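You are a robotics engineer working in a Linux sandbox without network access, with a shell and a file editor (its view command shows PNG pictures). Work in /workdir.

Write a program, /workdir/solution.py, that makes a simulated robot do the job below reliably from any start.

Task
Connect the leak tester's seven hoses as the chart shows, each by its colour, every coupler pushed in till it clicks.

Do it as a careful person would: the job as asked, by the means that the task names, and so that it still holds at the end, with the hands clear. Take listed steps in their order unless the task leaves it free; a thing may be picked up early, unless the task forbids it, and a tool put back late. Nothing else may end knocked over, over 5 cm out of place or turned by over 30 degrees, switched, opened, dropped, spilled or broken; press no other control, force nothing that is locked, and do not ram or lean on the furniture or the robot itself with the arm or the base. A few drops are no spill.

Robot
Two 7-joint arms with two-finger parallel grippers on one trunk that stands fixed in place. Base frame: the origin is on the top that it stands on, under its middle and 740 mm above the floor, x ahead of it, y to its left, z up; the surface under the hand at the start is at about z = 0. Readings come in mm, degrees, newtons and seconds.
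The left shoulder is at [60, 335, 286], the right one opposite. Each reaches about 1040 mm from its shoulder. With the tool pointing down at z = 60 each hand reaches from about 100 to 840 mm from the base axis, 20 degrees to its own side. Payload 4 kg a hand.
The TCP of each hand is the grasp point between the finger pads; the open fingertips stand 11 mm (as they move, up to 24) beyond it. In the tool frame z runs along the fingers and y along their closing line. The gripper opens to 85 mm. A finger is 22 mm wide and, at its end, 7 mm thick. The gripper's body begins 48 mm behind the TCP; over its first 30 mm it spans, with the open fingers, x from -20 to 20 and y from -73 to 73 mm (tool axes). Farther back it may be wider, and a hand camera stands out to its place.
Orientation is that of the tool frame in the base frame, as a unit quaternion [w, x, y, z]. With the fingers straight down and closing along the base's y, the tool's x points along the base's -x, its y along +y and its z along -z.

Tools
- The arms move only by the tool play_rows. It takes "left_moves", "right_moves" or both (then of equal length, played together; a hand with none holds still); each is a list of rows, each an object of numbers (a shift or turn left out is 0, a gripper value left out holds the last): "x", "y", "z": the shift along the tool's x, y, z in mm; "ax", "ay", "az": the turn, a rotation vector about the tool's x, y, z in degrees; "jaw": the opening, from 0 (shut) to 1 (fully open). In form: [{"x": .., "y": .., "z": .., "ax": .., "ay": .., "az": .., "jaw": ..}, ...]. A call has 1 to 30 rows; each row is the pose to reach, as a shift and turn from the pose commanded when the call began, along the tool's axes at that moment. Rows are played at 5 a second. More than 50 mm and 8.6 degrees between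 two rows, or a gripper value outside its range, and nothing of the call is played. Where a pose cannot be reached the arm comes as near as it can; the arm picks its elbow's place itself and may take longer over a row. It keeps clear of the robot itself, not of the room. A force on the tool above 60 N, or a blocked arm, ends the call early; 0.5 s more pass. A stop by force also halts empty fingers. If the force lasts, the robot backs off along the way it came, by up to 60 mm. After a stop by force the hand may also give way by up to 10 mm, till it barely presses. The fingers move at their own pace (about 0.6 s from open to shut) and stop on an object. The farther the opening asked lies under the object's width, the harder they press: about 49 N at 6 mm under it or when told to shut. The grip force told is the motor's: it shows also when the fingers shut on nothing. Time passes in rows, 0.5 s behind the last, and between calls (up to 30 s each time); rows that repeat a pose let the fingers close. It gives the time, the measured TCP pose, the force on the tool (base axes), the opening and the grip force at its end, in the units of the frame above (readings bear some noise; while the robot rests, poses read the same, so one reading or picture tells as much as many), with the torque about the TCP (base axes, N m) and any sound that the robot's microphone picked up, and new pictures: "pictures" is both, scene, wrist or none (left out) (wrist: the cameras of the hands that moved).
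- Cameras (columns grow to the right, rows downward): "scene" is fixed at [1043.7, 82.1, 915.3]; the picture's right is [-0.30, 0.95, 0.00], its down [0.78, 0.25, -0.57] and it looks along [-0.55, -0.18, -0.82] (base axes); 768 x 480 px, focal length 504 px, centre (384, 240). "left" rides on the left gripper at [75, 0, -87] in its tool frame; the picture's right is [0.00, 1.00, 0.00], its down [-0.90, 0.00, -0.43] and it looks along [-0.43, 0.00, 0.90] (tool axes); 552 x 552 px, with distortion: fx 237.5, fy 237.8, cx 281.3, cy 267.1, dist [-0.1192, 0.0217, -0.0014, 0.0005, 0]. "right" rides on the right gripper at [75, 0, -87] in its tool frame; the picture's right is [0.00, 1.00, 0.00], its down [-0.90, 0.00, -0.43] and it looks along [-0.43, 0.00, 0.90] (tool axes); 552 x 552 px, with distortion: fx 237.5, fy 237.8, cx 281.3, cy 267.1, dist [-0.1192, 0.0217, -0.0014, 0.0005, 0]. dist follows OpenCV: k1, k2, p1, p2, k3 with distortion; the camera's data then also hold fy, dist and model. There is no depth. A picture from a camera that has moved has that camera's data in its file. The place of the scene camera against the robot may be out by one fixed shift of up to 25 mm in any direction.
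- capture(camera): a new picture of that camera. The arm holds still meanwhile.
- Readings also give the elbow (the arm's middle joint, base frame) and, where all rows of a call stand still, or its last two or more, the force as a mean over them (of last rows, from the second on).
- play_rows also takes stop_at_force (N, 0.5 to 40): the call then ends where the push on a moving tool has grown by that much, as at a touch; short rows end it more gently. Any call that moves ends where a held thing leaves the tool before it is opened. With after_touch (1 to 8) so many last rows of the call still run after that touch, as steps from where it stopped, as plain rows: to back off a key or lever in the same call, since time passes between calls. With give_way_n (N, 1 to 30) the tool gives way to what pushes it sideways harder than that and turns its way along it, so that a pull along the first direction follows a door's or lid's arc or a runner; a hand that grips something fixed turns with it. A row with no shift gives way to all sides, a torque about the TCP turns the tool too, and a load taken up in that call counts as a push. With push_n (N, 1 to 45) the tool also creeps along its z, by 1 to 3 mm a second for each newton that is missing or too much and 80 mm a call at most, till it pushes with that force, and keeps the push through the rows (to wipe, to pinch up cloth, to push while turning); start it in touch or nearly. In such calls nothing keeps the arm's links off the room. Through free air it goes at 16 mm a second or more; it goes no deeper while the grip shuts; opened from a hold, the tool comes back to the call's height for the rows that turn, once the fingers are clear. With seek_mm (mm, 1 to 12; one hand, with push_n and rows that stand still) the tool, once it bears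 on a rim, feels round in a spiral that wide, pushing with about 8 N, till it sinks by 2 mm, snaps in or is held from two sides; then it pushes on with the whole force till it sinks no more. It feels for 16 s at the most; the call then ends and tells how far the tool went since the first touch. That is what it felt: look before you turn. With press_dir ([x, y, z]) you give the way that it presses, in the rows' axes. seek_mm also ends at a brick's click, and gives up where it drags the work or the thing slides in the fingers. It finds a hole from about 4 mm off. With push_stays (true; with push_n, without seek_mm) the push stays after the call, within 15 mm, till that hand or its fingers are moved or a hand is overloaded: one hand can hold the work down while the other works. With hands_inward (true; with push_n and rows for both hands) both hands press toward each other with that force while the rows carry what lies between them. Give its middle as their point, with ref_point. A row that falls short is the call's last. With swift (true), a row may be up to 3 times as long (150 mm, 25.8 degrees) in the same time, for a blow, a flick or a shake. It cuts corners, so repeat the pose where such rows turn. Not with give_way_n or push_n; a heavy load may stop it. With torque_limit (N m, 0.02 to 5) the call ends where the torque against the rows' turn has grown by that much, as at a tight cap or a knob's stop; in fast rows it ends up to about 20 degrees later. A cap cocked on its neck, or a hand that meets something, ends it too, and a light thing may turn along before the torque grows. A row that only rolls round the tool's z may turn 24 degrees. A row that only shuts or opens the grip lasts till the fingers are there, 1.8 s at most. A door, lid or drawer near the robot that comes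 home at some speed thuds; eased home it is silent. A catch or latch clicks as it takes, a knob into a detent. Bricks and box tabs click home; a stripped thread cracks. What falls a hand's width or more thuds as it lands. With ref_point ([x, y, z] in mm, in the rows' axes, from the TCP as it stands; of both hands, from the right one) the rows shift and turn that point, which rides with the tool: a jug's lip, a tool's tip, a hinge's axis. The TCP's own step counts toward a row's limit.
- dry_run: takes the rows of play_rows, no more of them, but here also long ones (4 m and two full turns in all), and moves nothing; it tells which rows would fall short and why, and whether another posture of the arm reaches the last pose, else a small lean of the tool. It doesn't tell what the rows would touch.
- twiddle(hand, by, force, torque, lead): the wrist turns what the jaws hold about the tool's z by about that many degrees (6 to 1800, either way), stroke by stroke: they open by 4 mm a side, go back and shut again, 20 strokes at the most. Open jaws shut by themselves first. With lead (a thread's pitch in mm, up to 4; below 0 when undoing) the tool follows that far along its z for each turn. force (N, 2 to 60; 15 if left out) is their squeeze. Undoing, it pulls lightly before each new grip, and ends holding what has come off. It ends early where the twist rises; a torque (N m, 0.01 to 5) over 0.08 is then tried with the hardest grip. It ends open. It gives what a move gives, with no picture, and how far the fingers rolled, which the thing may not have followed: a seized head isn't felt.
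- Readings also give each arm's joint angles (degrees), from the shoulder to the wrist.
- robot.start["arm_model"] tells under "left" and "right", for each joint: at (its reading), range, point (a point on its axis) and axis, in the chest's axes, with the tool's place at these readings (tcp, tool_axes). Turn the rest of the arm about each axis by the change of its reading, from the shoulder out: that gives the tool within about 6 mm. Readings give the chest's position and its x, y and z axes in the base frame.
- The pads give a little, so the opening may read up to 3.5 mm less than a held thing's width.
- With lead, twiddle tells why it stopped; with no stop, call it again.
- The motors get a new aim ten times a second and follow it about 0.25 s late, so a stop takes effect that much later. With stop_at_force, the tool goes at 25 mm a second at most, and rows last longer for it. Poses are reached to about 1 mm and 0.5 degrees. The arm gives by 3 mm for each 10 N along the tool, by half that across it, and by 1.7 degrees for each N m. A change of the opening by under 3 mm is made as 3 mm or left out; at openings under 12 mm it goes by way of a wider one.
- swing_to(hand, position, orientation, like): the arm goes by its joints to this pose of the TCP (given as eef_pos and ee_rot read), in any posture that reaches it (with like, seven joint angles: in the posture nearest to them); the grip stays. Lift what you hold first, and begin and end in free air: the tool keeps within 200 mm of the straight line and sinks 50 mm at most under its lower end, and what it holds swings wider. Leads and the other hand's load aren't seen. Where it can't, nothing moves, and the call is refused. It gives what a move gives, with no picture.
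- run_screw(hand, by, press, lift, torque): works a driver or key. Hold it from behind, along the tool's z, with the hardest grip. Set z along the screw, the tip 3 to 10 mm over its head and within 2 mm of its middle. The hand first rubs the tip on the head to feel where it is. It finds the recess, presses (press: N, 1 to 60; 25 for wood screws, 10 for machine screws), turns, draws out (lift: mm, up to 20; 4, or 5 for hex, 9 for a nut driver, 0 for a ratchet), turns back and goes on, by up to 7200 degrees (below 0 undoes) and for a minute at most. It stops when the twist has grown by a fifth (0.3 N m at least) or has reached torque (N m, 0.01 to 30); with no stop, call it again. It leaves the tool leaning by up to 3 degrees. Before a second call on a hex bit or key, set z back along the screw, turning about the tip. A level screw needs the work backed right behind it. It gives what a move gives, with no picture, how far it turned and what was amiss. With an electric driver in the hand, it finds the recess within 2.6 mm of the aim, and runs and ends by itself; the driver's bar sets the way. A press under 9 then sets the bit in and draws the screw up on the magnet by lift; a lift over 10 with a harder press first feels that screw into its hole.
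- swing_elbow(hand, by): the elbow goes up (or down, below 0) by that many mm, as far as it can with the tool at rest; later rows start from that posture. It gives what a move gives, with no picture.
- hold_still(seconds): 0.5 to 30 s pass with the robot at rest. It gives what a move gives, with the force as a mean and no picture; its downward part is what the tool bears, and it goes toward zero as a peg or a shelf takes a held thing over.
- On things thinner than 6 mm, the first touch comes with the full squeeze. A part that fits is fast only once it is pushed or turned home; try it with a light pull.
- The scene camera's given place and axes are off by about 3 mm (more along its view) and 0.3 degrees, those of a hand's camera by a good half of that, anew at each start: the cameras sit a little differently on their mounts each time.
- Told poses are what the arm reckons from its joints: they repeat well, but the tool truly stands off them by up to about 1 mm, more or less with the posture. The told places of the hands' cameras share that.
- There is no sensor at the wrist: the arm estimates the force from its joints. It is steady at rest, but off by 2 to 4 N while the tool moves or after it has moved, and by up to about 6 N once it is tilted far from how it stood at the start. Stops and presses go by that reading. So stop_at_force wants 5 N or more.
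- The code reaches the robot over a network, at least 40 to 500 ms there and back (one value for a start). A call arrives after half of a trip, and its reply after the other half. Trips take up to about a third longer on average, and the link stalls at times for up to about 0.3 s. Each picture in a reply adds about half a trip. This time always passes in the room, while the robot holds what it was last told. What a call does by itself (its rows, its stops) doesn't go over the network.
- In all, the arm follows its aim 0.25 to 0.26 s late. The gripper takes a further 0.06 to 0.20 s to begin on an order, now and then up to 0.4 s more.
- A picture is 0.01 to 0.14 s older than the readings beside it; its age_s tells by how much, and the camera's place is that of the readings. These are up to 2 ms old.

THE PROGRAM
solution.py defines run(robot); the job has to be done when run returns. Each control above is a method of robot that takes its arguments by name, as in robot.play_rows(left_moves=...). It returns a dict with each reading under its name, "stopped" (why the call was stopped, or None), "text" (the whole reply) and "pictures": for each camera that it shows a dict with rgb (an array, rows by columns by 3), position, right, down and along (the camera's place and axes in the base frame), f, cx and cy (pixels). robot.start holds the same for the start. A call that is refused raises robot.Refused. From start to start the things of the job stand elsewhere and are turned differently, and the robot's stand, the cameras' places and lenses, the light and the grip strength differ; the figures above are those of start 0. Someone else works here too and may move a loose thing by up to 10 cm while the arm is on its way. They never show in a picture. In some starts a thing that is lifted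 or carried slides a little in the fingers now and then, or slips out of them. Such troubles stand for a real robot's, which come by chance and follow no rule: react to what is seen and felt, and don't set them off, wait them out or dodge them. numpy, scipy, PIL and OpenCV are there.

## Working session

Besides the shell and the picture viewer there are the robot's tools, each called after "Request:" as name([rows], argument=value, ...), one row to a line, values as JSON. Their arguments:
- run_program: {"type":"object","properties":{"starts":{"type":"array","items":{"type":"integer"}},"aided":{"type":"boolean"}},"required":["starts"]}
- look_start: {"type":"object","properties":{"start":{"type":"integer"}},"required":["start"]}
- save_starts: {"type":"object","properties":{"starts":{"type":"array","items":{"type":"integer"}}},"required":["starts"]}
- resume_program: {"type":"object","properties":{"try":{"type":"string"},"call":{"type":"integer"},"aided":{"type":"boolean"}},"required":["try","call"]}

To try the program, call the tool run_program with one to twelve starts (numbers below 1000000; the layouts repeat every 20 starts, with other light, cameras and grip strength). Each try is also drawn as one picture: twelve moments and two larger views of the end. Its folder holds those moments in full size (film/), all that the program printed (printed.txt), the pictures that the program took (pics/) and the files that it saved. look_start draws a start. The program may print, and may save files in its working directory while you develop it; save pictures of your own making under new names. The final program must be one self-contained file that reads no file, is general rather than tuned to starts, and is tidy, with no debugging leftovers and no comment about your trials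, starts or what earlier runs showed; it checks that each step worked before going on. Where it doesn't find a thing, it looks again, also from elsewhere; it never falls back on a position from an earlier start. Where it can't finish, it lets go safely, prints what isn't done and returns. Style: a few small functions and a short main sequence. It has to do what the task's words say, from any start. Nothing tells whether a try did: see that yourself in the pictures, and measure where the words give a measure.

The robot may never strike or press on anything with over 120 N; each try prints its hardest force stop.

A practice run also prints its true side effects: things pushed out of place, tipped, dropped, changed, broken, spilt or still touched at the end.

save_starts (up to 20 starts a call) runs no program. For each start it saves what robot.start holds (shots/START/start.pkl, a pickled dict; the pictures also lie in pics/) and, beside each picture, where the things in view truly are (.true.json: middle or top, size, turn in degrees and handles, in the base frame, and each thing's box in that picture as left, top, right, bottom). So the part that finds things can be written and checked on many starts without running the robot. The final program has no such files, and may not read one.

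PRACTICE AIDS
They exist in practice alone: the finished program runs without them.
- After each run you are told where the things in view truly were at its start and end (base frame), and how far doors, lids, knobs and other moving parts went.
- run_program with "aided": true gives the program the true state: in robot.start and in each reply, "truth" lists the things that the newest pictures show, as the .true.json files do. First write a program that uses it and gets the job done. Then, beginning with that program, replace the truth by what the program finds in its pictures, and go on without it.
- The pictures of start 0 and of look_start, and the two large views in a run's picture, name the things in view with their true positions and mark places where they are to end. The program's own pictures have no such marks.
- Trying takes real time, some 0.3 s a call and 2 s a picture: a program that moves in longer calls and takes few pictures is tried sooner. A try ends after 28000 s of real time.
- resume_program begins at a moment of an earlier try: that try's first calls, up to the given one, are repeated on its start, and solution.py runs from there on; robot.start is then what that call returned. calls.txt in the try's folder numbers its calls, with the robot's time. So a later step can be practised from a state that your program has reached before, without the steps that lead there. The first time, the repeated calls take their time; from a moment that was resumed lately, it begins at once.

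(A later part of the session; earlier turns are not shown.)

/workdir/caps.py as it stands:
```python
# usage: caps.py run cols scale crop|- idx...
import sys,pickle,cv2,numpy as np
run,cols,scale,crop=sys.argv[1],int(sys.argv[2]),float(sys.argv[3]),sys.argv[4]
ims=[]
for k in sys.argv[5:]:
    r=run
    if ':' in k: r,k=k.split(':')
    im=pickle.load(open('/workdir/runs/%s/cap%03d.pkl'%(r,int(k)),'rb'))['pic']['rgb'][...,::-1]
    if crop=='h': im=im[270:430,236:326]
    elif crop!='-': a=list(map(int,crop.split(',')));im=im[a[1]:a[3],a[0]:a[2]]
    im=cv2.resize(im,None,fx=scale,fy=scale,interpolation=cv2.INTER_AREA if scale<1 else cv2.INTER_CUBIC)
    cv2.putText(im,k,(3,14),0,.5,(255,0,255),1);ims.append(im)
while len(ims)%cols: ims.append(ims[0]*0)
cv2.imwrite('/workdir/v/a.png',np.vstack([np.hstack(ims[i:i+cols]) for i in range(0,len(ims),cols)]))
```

```bash
cd /workdir; grep -n -i -B5 -A2 -e 'force on' -e ' N' runs/010_start1/log.txt | cut -c1-200 | tail -22; echo; grep -n -e stopped -e REFUSED -e pop runs/010_start[14]/log.txt | cut -c1-200;  grep -h -e 'truth err' -e held runs/010_start[14]/notes.txt runs/011_start10/notes.txt | cut -c1-60 | paste - - | head -40
```

```text
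424:424 swing r 624.0 [ 94.7 365.1 180.1] [ 32  34   1  84   0  62 -76] [ 1.6  0.6 -0.4] 30.0  ['stops so far: 2, the hardest at 71 N']
425-425 captu r 624.0 [ 94.7 365.1 180.1] [ 32  34   1  84   0  62 -76] [ 1.6  0.6 -0.4] 30.0  
426:426 swing r 629.0 [192.8 479.1 155.2] [ 26  53   0  50   1  75 -18] [ 2.4 -0.1 -0.5] 30.0  ['stops so far: 2, the hardest at 71 N']
427:427 swing r 632.9 [289.7 525.5 105.7] [20 73 -4 16  7 88 40] [ 3.2  0.1 -2.9] 30.0  ['stops so far: 2, the hardest at 71 N']
428:428 play_ r 633.8 [289.7 525.5 106.2] [20 73 -4 17  7 88 40] [ 3.2 -0.2 -2.8] 30.0  ['stops so far: 2, the hardest at 71 N']
429-429 captu r 633.8 [289.7 525.5 106.2] [20 73 -4 17  7 88 40] [ 3.2 -0.2 -2.8] 30.0  
430:430 swing r 635.5 [292.7 527.   80.7] [20 74 -4 19  7 85 45] [ 2.3 -0.2 -1.1] 30.0  ['stops so far: 2, the hardest at 71 N']
431:431 play_ r 638.7 [296.3 528.5  26. ] [20 77 -4 22  7 79 44] [ 0.1 -0.8 -0.3] 30.0  ['stops so far: 2, the hardest at 71 N']
432:432 play_ r 640.0 [296.3 528.6  26.3] [20 77 -4 22  7 79 44] [ 0.2 -0.6  0.1] 15.2  ['stops so far: 2, the hardest at 71 N']
433-433 captu r 640.0 [296.3 528.6  26.3] [20 77 -4 22  7 79 44] [ 0.2 -0.6  0.1] 15.2  
434:434 play_ r 642.1 [296.  527.9 106.3] [20 75 -4 11  7 91 46] [ 2.1  0.5 -1.7] 15.2  ['stops so far: 2, the hardest at 71 N']
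435:435 swing r 649.4 [ 59.  493.6 103.2] [ 38  58   2  51  -1  75 -82] [3.5 0.4 2.5] 15.6  ['stops so far: 2, the hardest at 71 N']
436:436 swing r 651.3 [ 59.6 494.6  68.7] [ 40  60   5  53  -4  71 -80] [ 3.3  1.4 -0.5] 15.6  ['stops so far: 2, the hardest at 71 N']
437-437 captu r 651.3 [ 59.6 494.6  68.7] [ 40  60   5  53  -4  71 -80] [ 3.3  1.4 -0.5] 15.6  
438:438 play_ r 653.5 [ 59.8 495.3 103.9] [ 40  58   6  50  -4  76 -80] [ 2.8  1.  -0.9] 15.6  ['stops so far: 2, the hardest at 71 N']
439:439 swing r 655.4 [ 90.4 473.8 106.6] [ 35  55   0  56   1  73 -80] [1.6 0.6 0. ] 15.6  ['stops so far: 2, the hardest at 71 N']
440:440 play_ r 656.7 [ 89.7 473.4  51. ] [ 35  59   0  59   0  66 -80] [3.8 3.7 0.2] 15.6  ['stops so far: 2, the hardest at 71 N']
441:441 play_ r 658.5 [ 89.7 473.3  28.3] [ 35  60   0  60   0  64 -80] [ 1.9  0.1 -0.4] 15.2  ['stops so far: 2, the hardest at 71 N']
442:442 play_ r 659.6 [ 89.7 473.3  28.3] [ 35  60   0  60   0  64 -80] [ 2.2 -0.1 -0.6] 30.0  ['stops so far: 2, the hardest at 71 N']
443:443 play_ r 661.1 [ 89.2 478.7 108.3] [ 35  56   1  54   0  74 -80] [1.8 2.1 0.9] 30.0  ['stops so far: 2, the hardest at 71 N']
444:444 swing r 663.5 [294.2 276.5 367.4] [  8  26   1  63   0  87 -79] [ 3.3  0.3 -0.2] 30.0  ['stops so far: 2, the hardest at 71 N']
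445:445 swing r 665.9 [268.    3.  526.5] [-15  -5   4  72   0 100 -80] [ 3.6  1.1 -0.8] 30.0  ['stops so far: 2, the hardest at 71 N']

runs/010_start1/log.txt:223:223 play_ r 331.5 [ 59.4 390.9  66. ] [ 27  46  -1  88 -19  49 -76] [ 4.5 -1.3  6.8] 30.4 stopped in row 6 (right hand): the force on the tool changed by as muc []
runs/010_start1/log.txt:284:284 swing r 428.7 [109.9 386.5 179.1] [ 28  30   0  93  -4  45 -68] [-5.7 21.  -8.3] 31.6 stopped (right hand): the arm was blocked (hand on something outside); ['stops so 
runs/010_start1/log.txt:285:285 swing r 430.2 [110.5 374.5 187. ] [ 29  26   0 100  -3  37 -68] [3.2 0.9 1.9] 44.4 stopped (right hand): the force on the tool passed its limit at 71 N ( ['heard: thud'
runs/010_start4/log.txt:76:76 play_ r 140.1 [ 29.7 549.   70. ] [ 39  66   6  39 -13  76 -79] [ 2.3  0.1 -3.3] 15.6 stopped in row 3 (right hand): the arm was blocked; the commanded pose ['stops so fa
runs/010_start4/log.txt:82:82 play_ r 148.6 [ 31.  548.7  71.6] [ 39  65   7  40 -13  76 -79] [ 2.  -0.6 -1.7] 15.6 stopped in row 3 (right hand): the arm was blocked; the commanded pose ['stops so fa
runs/010_start4/log.txt:88:88 play_ r 156.8 [ 36.5 548.9  67.3] [ 39  66   7  39 -13  76 -79] [ 1.3 -0.8 -1.7] 15.6 stopped in row 3 (right hand): the arm was blocked; the commanded pose ['stops so fa
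runs/010_start4/log.txt:94:94 play_ r 165.0 [ 29.  549.7  69.5] [ 39  66   6  38 -13  77 -79] [ 1.3 -0.5 -2.1] 15.6 stopped in row 3 (right hand): the arm was blocked; the commanded pose ['stops so fa
runs/010_start4/log.txt:102:102 play_ r 178.2 [ 26.8 550.   69.3] [ 37  68   4  34 -15  81 -78] [ 1.1 -0.1 -1.2] 15.6 stopped in row 2 (right hand): the arm was blocked; the commanded pose ['heard: sn
runs/010_start4/log.txt:104:104 play_ r 180.8 [ 68.  551.2  51.8] [ 33  70   0  34 -10  78 -75] [-0.7  1.  -0.2] 15.6  ['heard: pop', 'stops so far: 5']
runs/010_start4/log.txt:131:131 play_ r 217.7 [ 31.  549.   70.6] [ 39  66   6  39 -12  76 -80] [ 0.7 -1.  -1.8] 15.3 stopped in row 3 (right hand): the arm was blocked; the commanded pose ['stops so 
runs/010_start4/log.txt:137:137 play_ r 226.1 [ 36.1 548.9  66.2] [ 39  66   6  38 -12  76 -79] [ 0.9  1.  -1.1] 15.3 stopped in row 3 (right hand): the arm was blocked; the commanded pose ['stops so 
runs/010_start4/log.txt:143:143 play_ r 234.3 [ 30.8 549.7  70.1] [ 39  66   5  38 -12  77 -79] [0.9 0.4 0.1] 15.3 stopped in row 3 (right hand): the arm was blocked; the commanded pose ['stops so far
runs/010_start4/log.txt:149:149 play_ r 244.1 [ 31.  548.7  70.1] [ 39  65   6  41 -12  75 -80] [ 0.8 -0.1 -1.3] 15.3 stopped in row 3 (right hand): the arm was blocked; the commanded pose ['stops so 
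runs/010_start4/log.txt:200:200 swing l 325.1 [ 36.6 602.9  70. ] [14 51 -7 72  6 57 23] [-1.4 -0.7 -2.6] 15.3  ['heard: pop', 'stops so far: 9']
runs/010_start4/log.txt:345:345 play_ l 539.4 [ 31.3 711.5  69. ] [ 8 63 -7 47  9 76 31] [ 1.2 -1.3  0.7] 15.6 stopped in row 2 (left hand): the arm was blocked; the commanded pose  ['stops so far: 10
runs/010_start4/log.txt:346:346 swing l 541.4 [ 36.3 702.9  71.1] [ 12  61 -10  53  24  72  46] [ 3.8  0.8 -0.4] 21.3 stopped (left hand): the arm was blocked; the commanded pose is now th ['stops so 
runs/010_start4/log.txt:403:403 swing l 618.8 [ 38.  548.3  74.8] [31 56  1 64 15 73 10] [ 1.1 -1.4  1.7] 0.0 stopped (left hand): the arm was blocked; the commanded pose is now th ['stops so far: 12'
runs/010_start4/log.txt:507:507 play_ r 780.4 [ 58.4 705.8  74.1] [ 36  76   0  21 -10  60 -77] [-0.1 -1.   1.3] 15.3 stopped in row 4 (right hand): the arm was blocked; the commanded pose ['stops so 
[10] [14] held 0.5 0.25 0.0 0.97 15.2	[16] held 0.5 1.0 -0.5 0.95 15.2
[50] [54] held 0.25 1.0 -1.75 0.73 15.6	[88] [92] held 0.25 0.5 -1.0 0.92 15.6
[142] [146] held 0.75 1.0 -0.25 0.85 15.2	  truth err [ 3.3 -0.2 -1. ] -2 tilt 91 z 9.0
[185] [189] held 0.25 0.0 -1.75 0.9 15.6	  truth err [2.8 0.8 0. ] -1 tilt 91 z 8.0
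[205] [209] held 1.0 0.0 0.0 0.91 15.6	  truth err [3.4 0.1 0. ] -1 tilt 90 z 8.0
  truth err [3.7 1.7 0. ] -2 tilt 90 z 8.0	[234] [238] held 1.75 0.0 -2.75 0.6 15.6
[253] [257] held -1.0 -0.5 2.25 0.77 15.6	  truth err [2.4 1.5 0. ] -1 tilt 90 z 8.0
[272] [276] held 1.25 0.0 2.5 0.67 16.0	  truth err [ 4.1 -0.7  0. ] -3 tilt 91 z 8.0
[294] [298] held 0.0 0.5 -1.5 0.91 15.6	  truth err [ 1.3  1.  -1. ] 2 tilt 89 z 9.0
[333] [337] held 0.25 0.0 -1.0 0.86 15.6	  truth err [ 4.7 -0.2 -1. ] -2 tilt 90 z 9.0
[353] [357] held 0.25 0.0 -1.75 0.93 15.6	  truth err [ 4.  -1.1  0. ] 0 tilt 90 z 8.0
[373] [377] held -0.75 0.25 -0.25 0.74 15.6	  truth err [3.4 2.2 0. ] 0 tilt 90 z 8.0
[412] [416] held 2.0 0.25 -2.75 0.62 15.6	[433] [437] held 0.25 0.0 3.75 0.8 15.6
[27] [31] held -0.25 0.0 -2.0 0.88 15.6	[47] [51] held 2.25 0.25 -1.0 0.69 15.6
  truth err [ 2.9  0.7 -1. ] 0 tilt 91 z 9.0	[67] [71] held 1.25 1.25 -1.5 0.86 15.6
  truth err [ 1.8  1.6 -1. ] 2 tilt 86 z 9.0	[116] [120] held 1.0 1.0 -1.25 0.87 15.3
  truth err [2.6 0.9 0. ] -1 tilt 91 z 8.0	[165] [169] held 1.0 0.75 -0.75 0.96 15.3
[189] [193] held -1.5 -1.0 0.5 0.77 15.3	[222] [226] held -0.5 -1.0 -1.0 0.92 15.6
  truth err [ 0.8 -1.3  0. ] 0 tilt 91 z 8.0	[261] [265] held -1.5 -1.0 -0.5 0.89 15.6
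  truth err [ 3.1 -0.5  0. ] -1 tilt 91 z 8.0	[288] [292] held -0.25 0.75 -0.5 0.73 15.6
[310] [314] held -1.5 -1.5 0.0 0.89 15.6	  truth err [-0.3 -0.   0. ] 1 tilt 92 z 8.0
[357] [361] held -1.25 -1.25 -0.75 0.91 15.3	  truth err [ 0.4 -0.4  0. ] 1 tilt 90 z 8.0
[377] [381] held -1.0 -1.25 -1.25 0.82 15.3	  truth err [ 0.1 -4.3  0. ] 127 tilt 90 z 8.0
  truth err [ 3.8  1.1 -1. ] -1 tilt 86 z 9.0	[434] [438] held 0.75 1.0 -6.5 0.7 15.6
  truth err [ 2.8 -0.4 -1. ] 0 tilt 90 z 9.0	[453] [457] held 0.0 0.75 -1.0 0.9 15.6
[487] [491] held 0.5 0.5 -1.0 0.78 15.3	[493] held 0.5 0.75 -1.0 0.8 15.3
[495] held 0.5 0.5 -1.0 0.79 15.3	  truth err [ 1.3 -1.2  0. ] -3 tilt 91 z 8.0
[11] [15] held -1.25 -1.5 -1.0 0.93 15.7	  truth err [ 1.5 -0.6  0. ] -1 tilt 91 z 8.0
[43] [47] held -1.5 -1.5 -1.0 0.96 15.7	seek 10.7 depth 5.1 [ 1.3 -2.7] [ 0.4 -2.7  1.5] F [ 1.3 -1.
  truth err [ 1.8 -1.7  0. ] -1 tilt 89 z 8.0	[75] [79] held -1.5 -1.25 -0.75 0.87 15.1
  truth err [-24.9   1.5   0. ] 179 tilt 89 z 8.0	[108] [112] held -1.5 -1.5 -1.5 0.91 15.7
seek 16.1 depth 6.3 [-0.2 -3. ] [ 3.1 -2.4 -0.3] F [ 1.7 -1.	  truth err [ 2.1 -1.4  0. ] -2 tilt 92 z 8.0
[140] [144] held -1.5 -1.0 -1.75 0.89 15.7	the left arm was stopped: stopped (left hand): the held thin
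  truth err [ 1.  -1.8 -1. ] -2 tilt 91 z 9.0	[170] [174] held -1.25 -1.5 -0.25 0.95 15.1
```

```bash
cd /workdir; sed -n '272,286p' runs/010_start1/log.txt | cut -c1-260 | sed 's/\[.stops so far.*//'; echo; sed -n '98,105p;342,348p;399,404p;503,509p' runs/010_start4/log.txt | cut -c1-200| sed 's/\[.stops so far.*//'; python caps.py 010_start1 4 0.55 - 269 272 276 287 230 234 238 253 2>&1 | tail -1; ls runs/010_start1 | tr '\n' ' ' | cut -c200-700
```

```text
272 captu r 408.3 [ 75.5 505.9  26.9] [  25   58  -10   69   -7   47 -112] [2.8 0.8 1.7] 16.0  
273 play_ r 410.4 [ 75.2 505.9 106.5] [  26   52   -9   66   -7   56 -114] [ 2.2  1.2 -0.4] 16.0  []
274 swing r 413.4 [ 64.3 549.8 103.2] [ 30  69  -2  27 -13  88 -76] [2.4 2.1 1.7] 16.0  []
275 swing r 414.5 [ 63.5 549.7  68.8] [ 31  71   1  30 -16  83 -74] [ 2.1  1.3 -0.2] 16.0  []
276 captu r 414.5 [ 63.5 549.7  68.8] [ 31  71   1  30 -16  83 -74] [ 2.1  1.3 -0.2] 16.0  
277 play_ r 416.5 [ 63.4 549.8 104. ] [ 31  69   1  27 -16  88 -75] [ 1.8  0.6 -1.1] 16.0  []
278 swing r 417.7 [135.2 529.4 106.7] [ 25  70   1  26 -16  90 -69] [ 2.  -0.6 -0.8] 16.0  []
279 play_ r 419.0 [134.7 530.   52. ] [ 25  72   1  30 -16  84 -67] [2.8 0.2 0.8] 16.0  []
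280 play_ r 420.8 [134.6 530.1  28.1] [ 25  73   1  31 -16  81 -67] [ 2.8  0.8 -0.9] 16.0  []
281 play_ r 421.9 [134.8 530.3  29.6] [ 25  73   1  31 -16  81 -67] [2.1 0.2 0.5] 30.8  []
282 play_ r 423.4 [155.9 529.7 107.1] [ 24  72   1  20 -15  94 -68] [2.  1.  0.3] 30.4  []
283 swing r 426.4 [139.8 423.7 167. ] [ 26  45   2  64  -8  73 -70] [ 2.9  2.8 -0.5] 30.8  []
284 swing r 428.7 [109.9 386.5 179.1] [ 28  30   0  93  -4  45 -68] [-5.7 21.  -8.3] 31.6 stopped (right hand): the arm was blocked (hand on something outside); 
285 swing r 430.2 [110.5 374.5 187. ] [ 29  26   0 100  -3  37 -68] [3.2 0.9 1.9] 44.4 stopped (right hand): the force on the tool passed its limit at 71 N ( ['heard: thud', 'stops so far: 2, the hardest at 71 N']
286 swing r 431.9 [ 94.8 229.2 180. ] [ 27  19   0 110   0  52 -72] [ 3.3 -0.3 -1.2] 34.4  

98 play_ r 171.9 [ 35.1 549.1  68.4] [ 37  66   5  39 -14  76 -77] [ 4.8  4.3 -1.3] 15.6  
99 play_ r 173.3 [ 30.5 548.7  69. ] [ 38  66   6  40 -14  75 -78] [18.9  2.8 -1.6] 15.6  
100 play_ r 174.6 [ 29.3 548.3  69.8] [ 39  65   6  41 -13  74 -80] [32.4  6.7 -0.3] 15.6  
101 play_ r 176.2 [ 29.2 549.9  66.4] [ 36  68   4  36 -15  79 -76] [18.8  6.5 -1.7] 15.6  
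102 play_ r 178.2 [ 26.8 550.   69.3] [ 37  68   4  34 -15  81 -78] [ 1.1 -0.1 -1.2] 15.6 stopped in row 2 (right hand): the arm was blocked; the commanded pose ['heard: snap', 'stops so far: 5']
103 swing r 179.4 [ 28.8 550.2  69. ] [ 34  70  -1  30 -14  84 -77] [-32.8  15.4 -14.5] 15.6  
104 play_ r 180.8 [ 68.  551.2  51.8] [ 33  70   0  34 -10  78 -75] [-0.7  1.  -0.2] 15.6  ['heard: pop', 'stops so far: 5']
105 play_ r 182.7 [ 73.2 550.2  27.3] [ 32  72   0  35 -11  76 -74] [ 0.9 -0.2  1.9] 15.6  
342 play_ l 534.7 [ 31.  710.6  69.4] [ 7 59 -7 55  9 68 32] [28.2  8.  -8.9] 15.6  
343 play_ l 536.0 [ 30.4 710.4  70.2] [ 6 58 -8 58  9 65 32] [32.7  1.8 -6.8] 15.6  
344 play_ l 537.3 [ 31.8 711.2  67.2] [ 8 62 -6 48 10 75 31] [25.4  5.9 -6. ] 15.6  
345 play_ l 539.4 [ 31.3 711.5  69. ] [ 8 63 -7 47  9 76 31] [ 1.2 -1.3  0.7] 15.6 stopped in row 2 (left hand): the arm was blocked; the commanded pose  
346 swing l 541.4 [ 36.3 702.9  71.1] [ 12  61 -10  53  24  72  46] [ 3.8  0.8 -0.4] 21.3 stopped (left hand): the arm was blocked; the commanded pose is now th 
347 play_ l 542.5 [ 33.9 703.3  69.9] [ 12  60 -10  54  24  72  46] [ 0.6  0.4 -0.9] 30.3  
348 play_ l 544.0 [ 45.3 689.3 146.2] [ 14  57 -11  47  23  82  49] [-0.  -1.1 -1.2] 30.3  
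399 play_ l 613.2 [ 38.8 550.   66. ] [23 55 -3 66  7 69 17] [ 5.5  3.2 -4.8] 15.3  
400 play_ l 614.5 [ 38.7 549.8  66.4] [22 54 -4 67  7 68 17] [10.9  4.8 -6.9] 15.3  
401 play_ l 615.7 [ 39.  549.8  65.7] [23 55 -3 65  7 70 17] [-0.3  3.3 -7.8] 15.3  
402 play_ l 617.2 [ 38.6 549.5  76.1] [22 54 -4 64  7 72 18] [ 17.3   6.9 -30.6] 15.6  
403 swing l 618.8 [ 38.  548.3  74.8] [31 56  1 64 15 73 10] [ 1.1 -1.4  1.7] 0.0 stopped (left hand): the arm was blocked; the commanded pose is now th 
404 play_ l 620.1 [ 40.3 544.9  77. ] [31 56  1 63 15 74 10] [-0.8  1.6 -0.9] 30.0  
503 play_ r 774.5 [ 58.1 704.8  74.1] [ 36  76   0  20  -9  61 -77] [25.   0.5  3.8] 15.3  
504 swing r 775.6 [ 58.3 704.8  73.5] [ 36  75   0  23 -10  59 -76] [13.1 -4.3  7.4] 15.3  
505 play_ r 777.0 [ 58.1 704.6  73.7] [ 36  75   0  24  -9  58 -77] [18.9 -3.   6.3] 15.3  
506 play_ r 778.3 [ 58.2 704.9  73.4] [ 36  75   0  23 -10  59 -77] [13.7 -2.5  6.7] 15.3  
507 play_ r 780.4 [ 58.4 705.8  74.1] [ 36  76   0  21 -10  60 -77] [-0.1 -1.   1.3] 15.3 stopped in row 4 (right hand): the arm was blocked; the commanded pose 
508 swing r 781.3 [ 58.4 706.3  73.9] [ 36  76   0  21 -10  60 -77] [13.1 -2.2  6.9] 15.3  
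509 play_ r 782.7 [ 58.1 706.1  74. ] [ 36  75   1  22  -9  59 -77] [18.5 -2.9  6.5] 15.3  
FileNotFoundError: [Errno 2] No such file or directory: '/workdir/runs/010_start1/cap269.pkl'
p135.pkl cap138.pkl cap142.pkl cap146.pkl cap175.pkl cap181.pkl cap185.pkl cap189.pkl cap198.pkl cap201.pkl cap205.pkl cap209.pkl cap218.pkl cap221.pkl cap227.pkl cap230.pkl cap234.pkl cap238.pkl cap246.pkl cap249.pkl cap253.pkl cap257.pkl cap265.pkl cap268.pkl cap272.pkl cap276.pkl cap287.pkl cap290.pkl cap294.pkl cap298.pkl cap326.pkl cap329.pkl cap333.pkl cap337.pkl cap346.pkl cap349.pkl cap353.pkl cap357.pkl cap366.pkl cap369.pkl cap373.pkl cap377.pkl cap405.pkl cap408.pkl cap412.pkl cap416.p
```

```bash
cd /workdir; python caps.py 010_start1 4 0.6 - 230 234 238 253 268 272 276 287; ls runs/010_start1/film
```

```text
00_0s.png
01_30s.png
02_66s.png
03_90s.png
04_130s.png
05_163s.png
06_225s.png
07_285s.png
08_391s.png
09_484s.png
10_629s.png
11_666s.png
```

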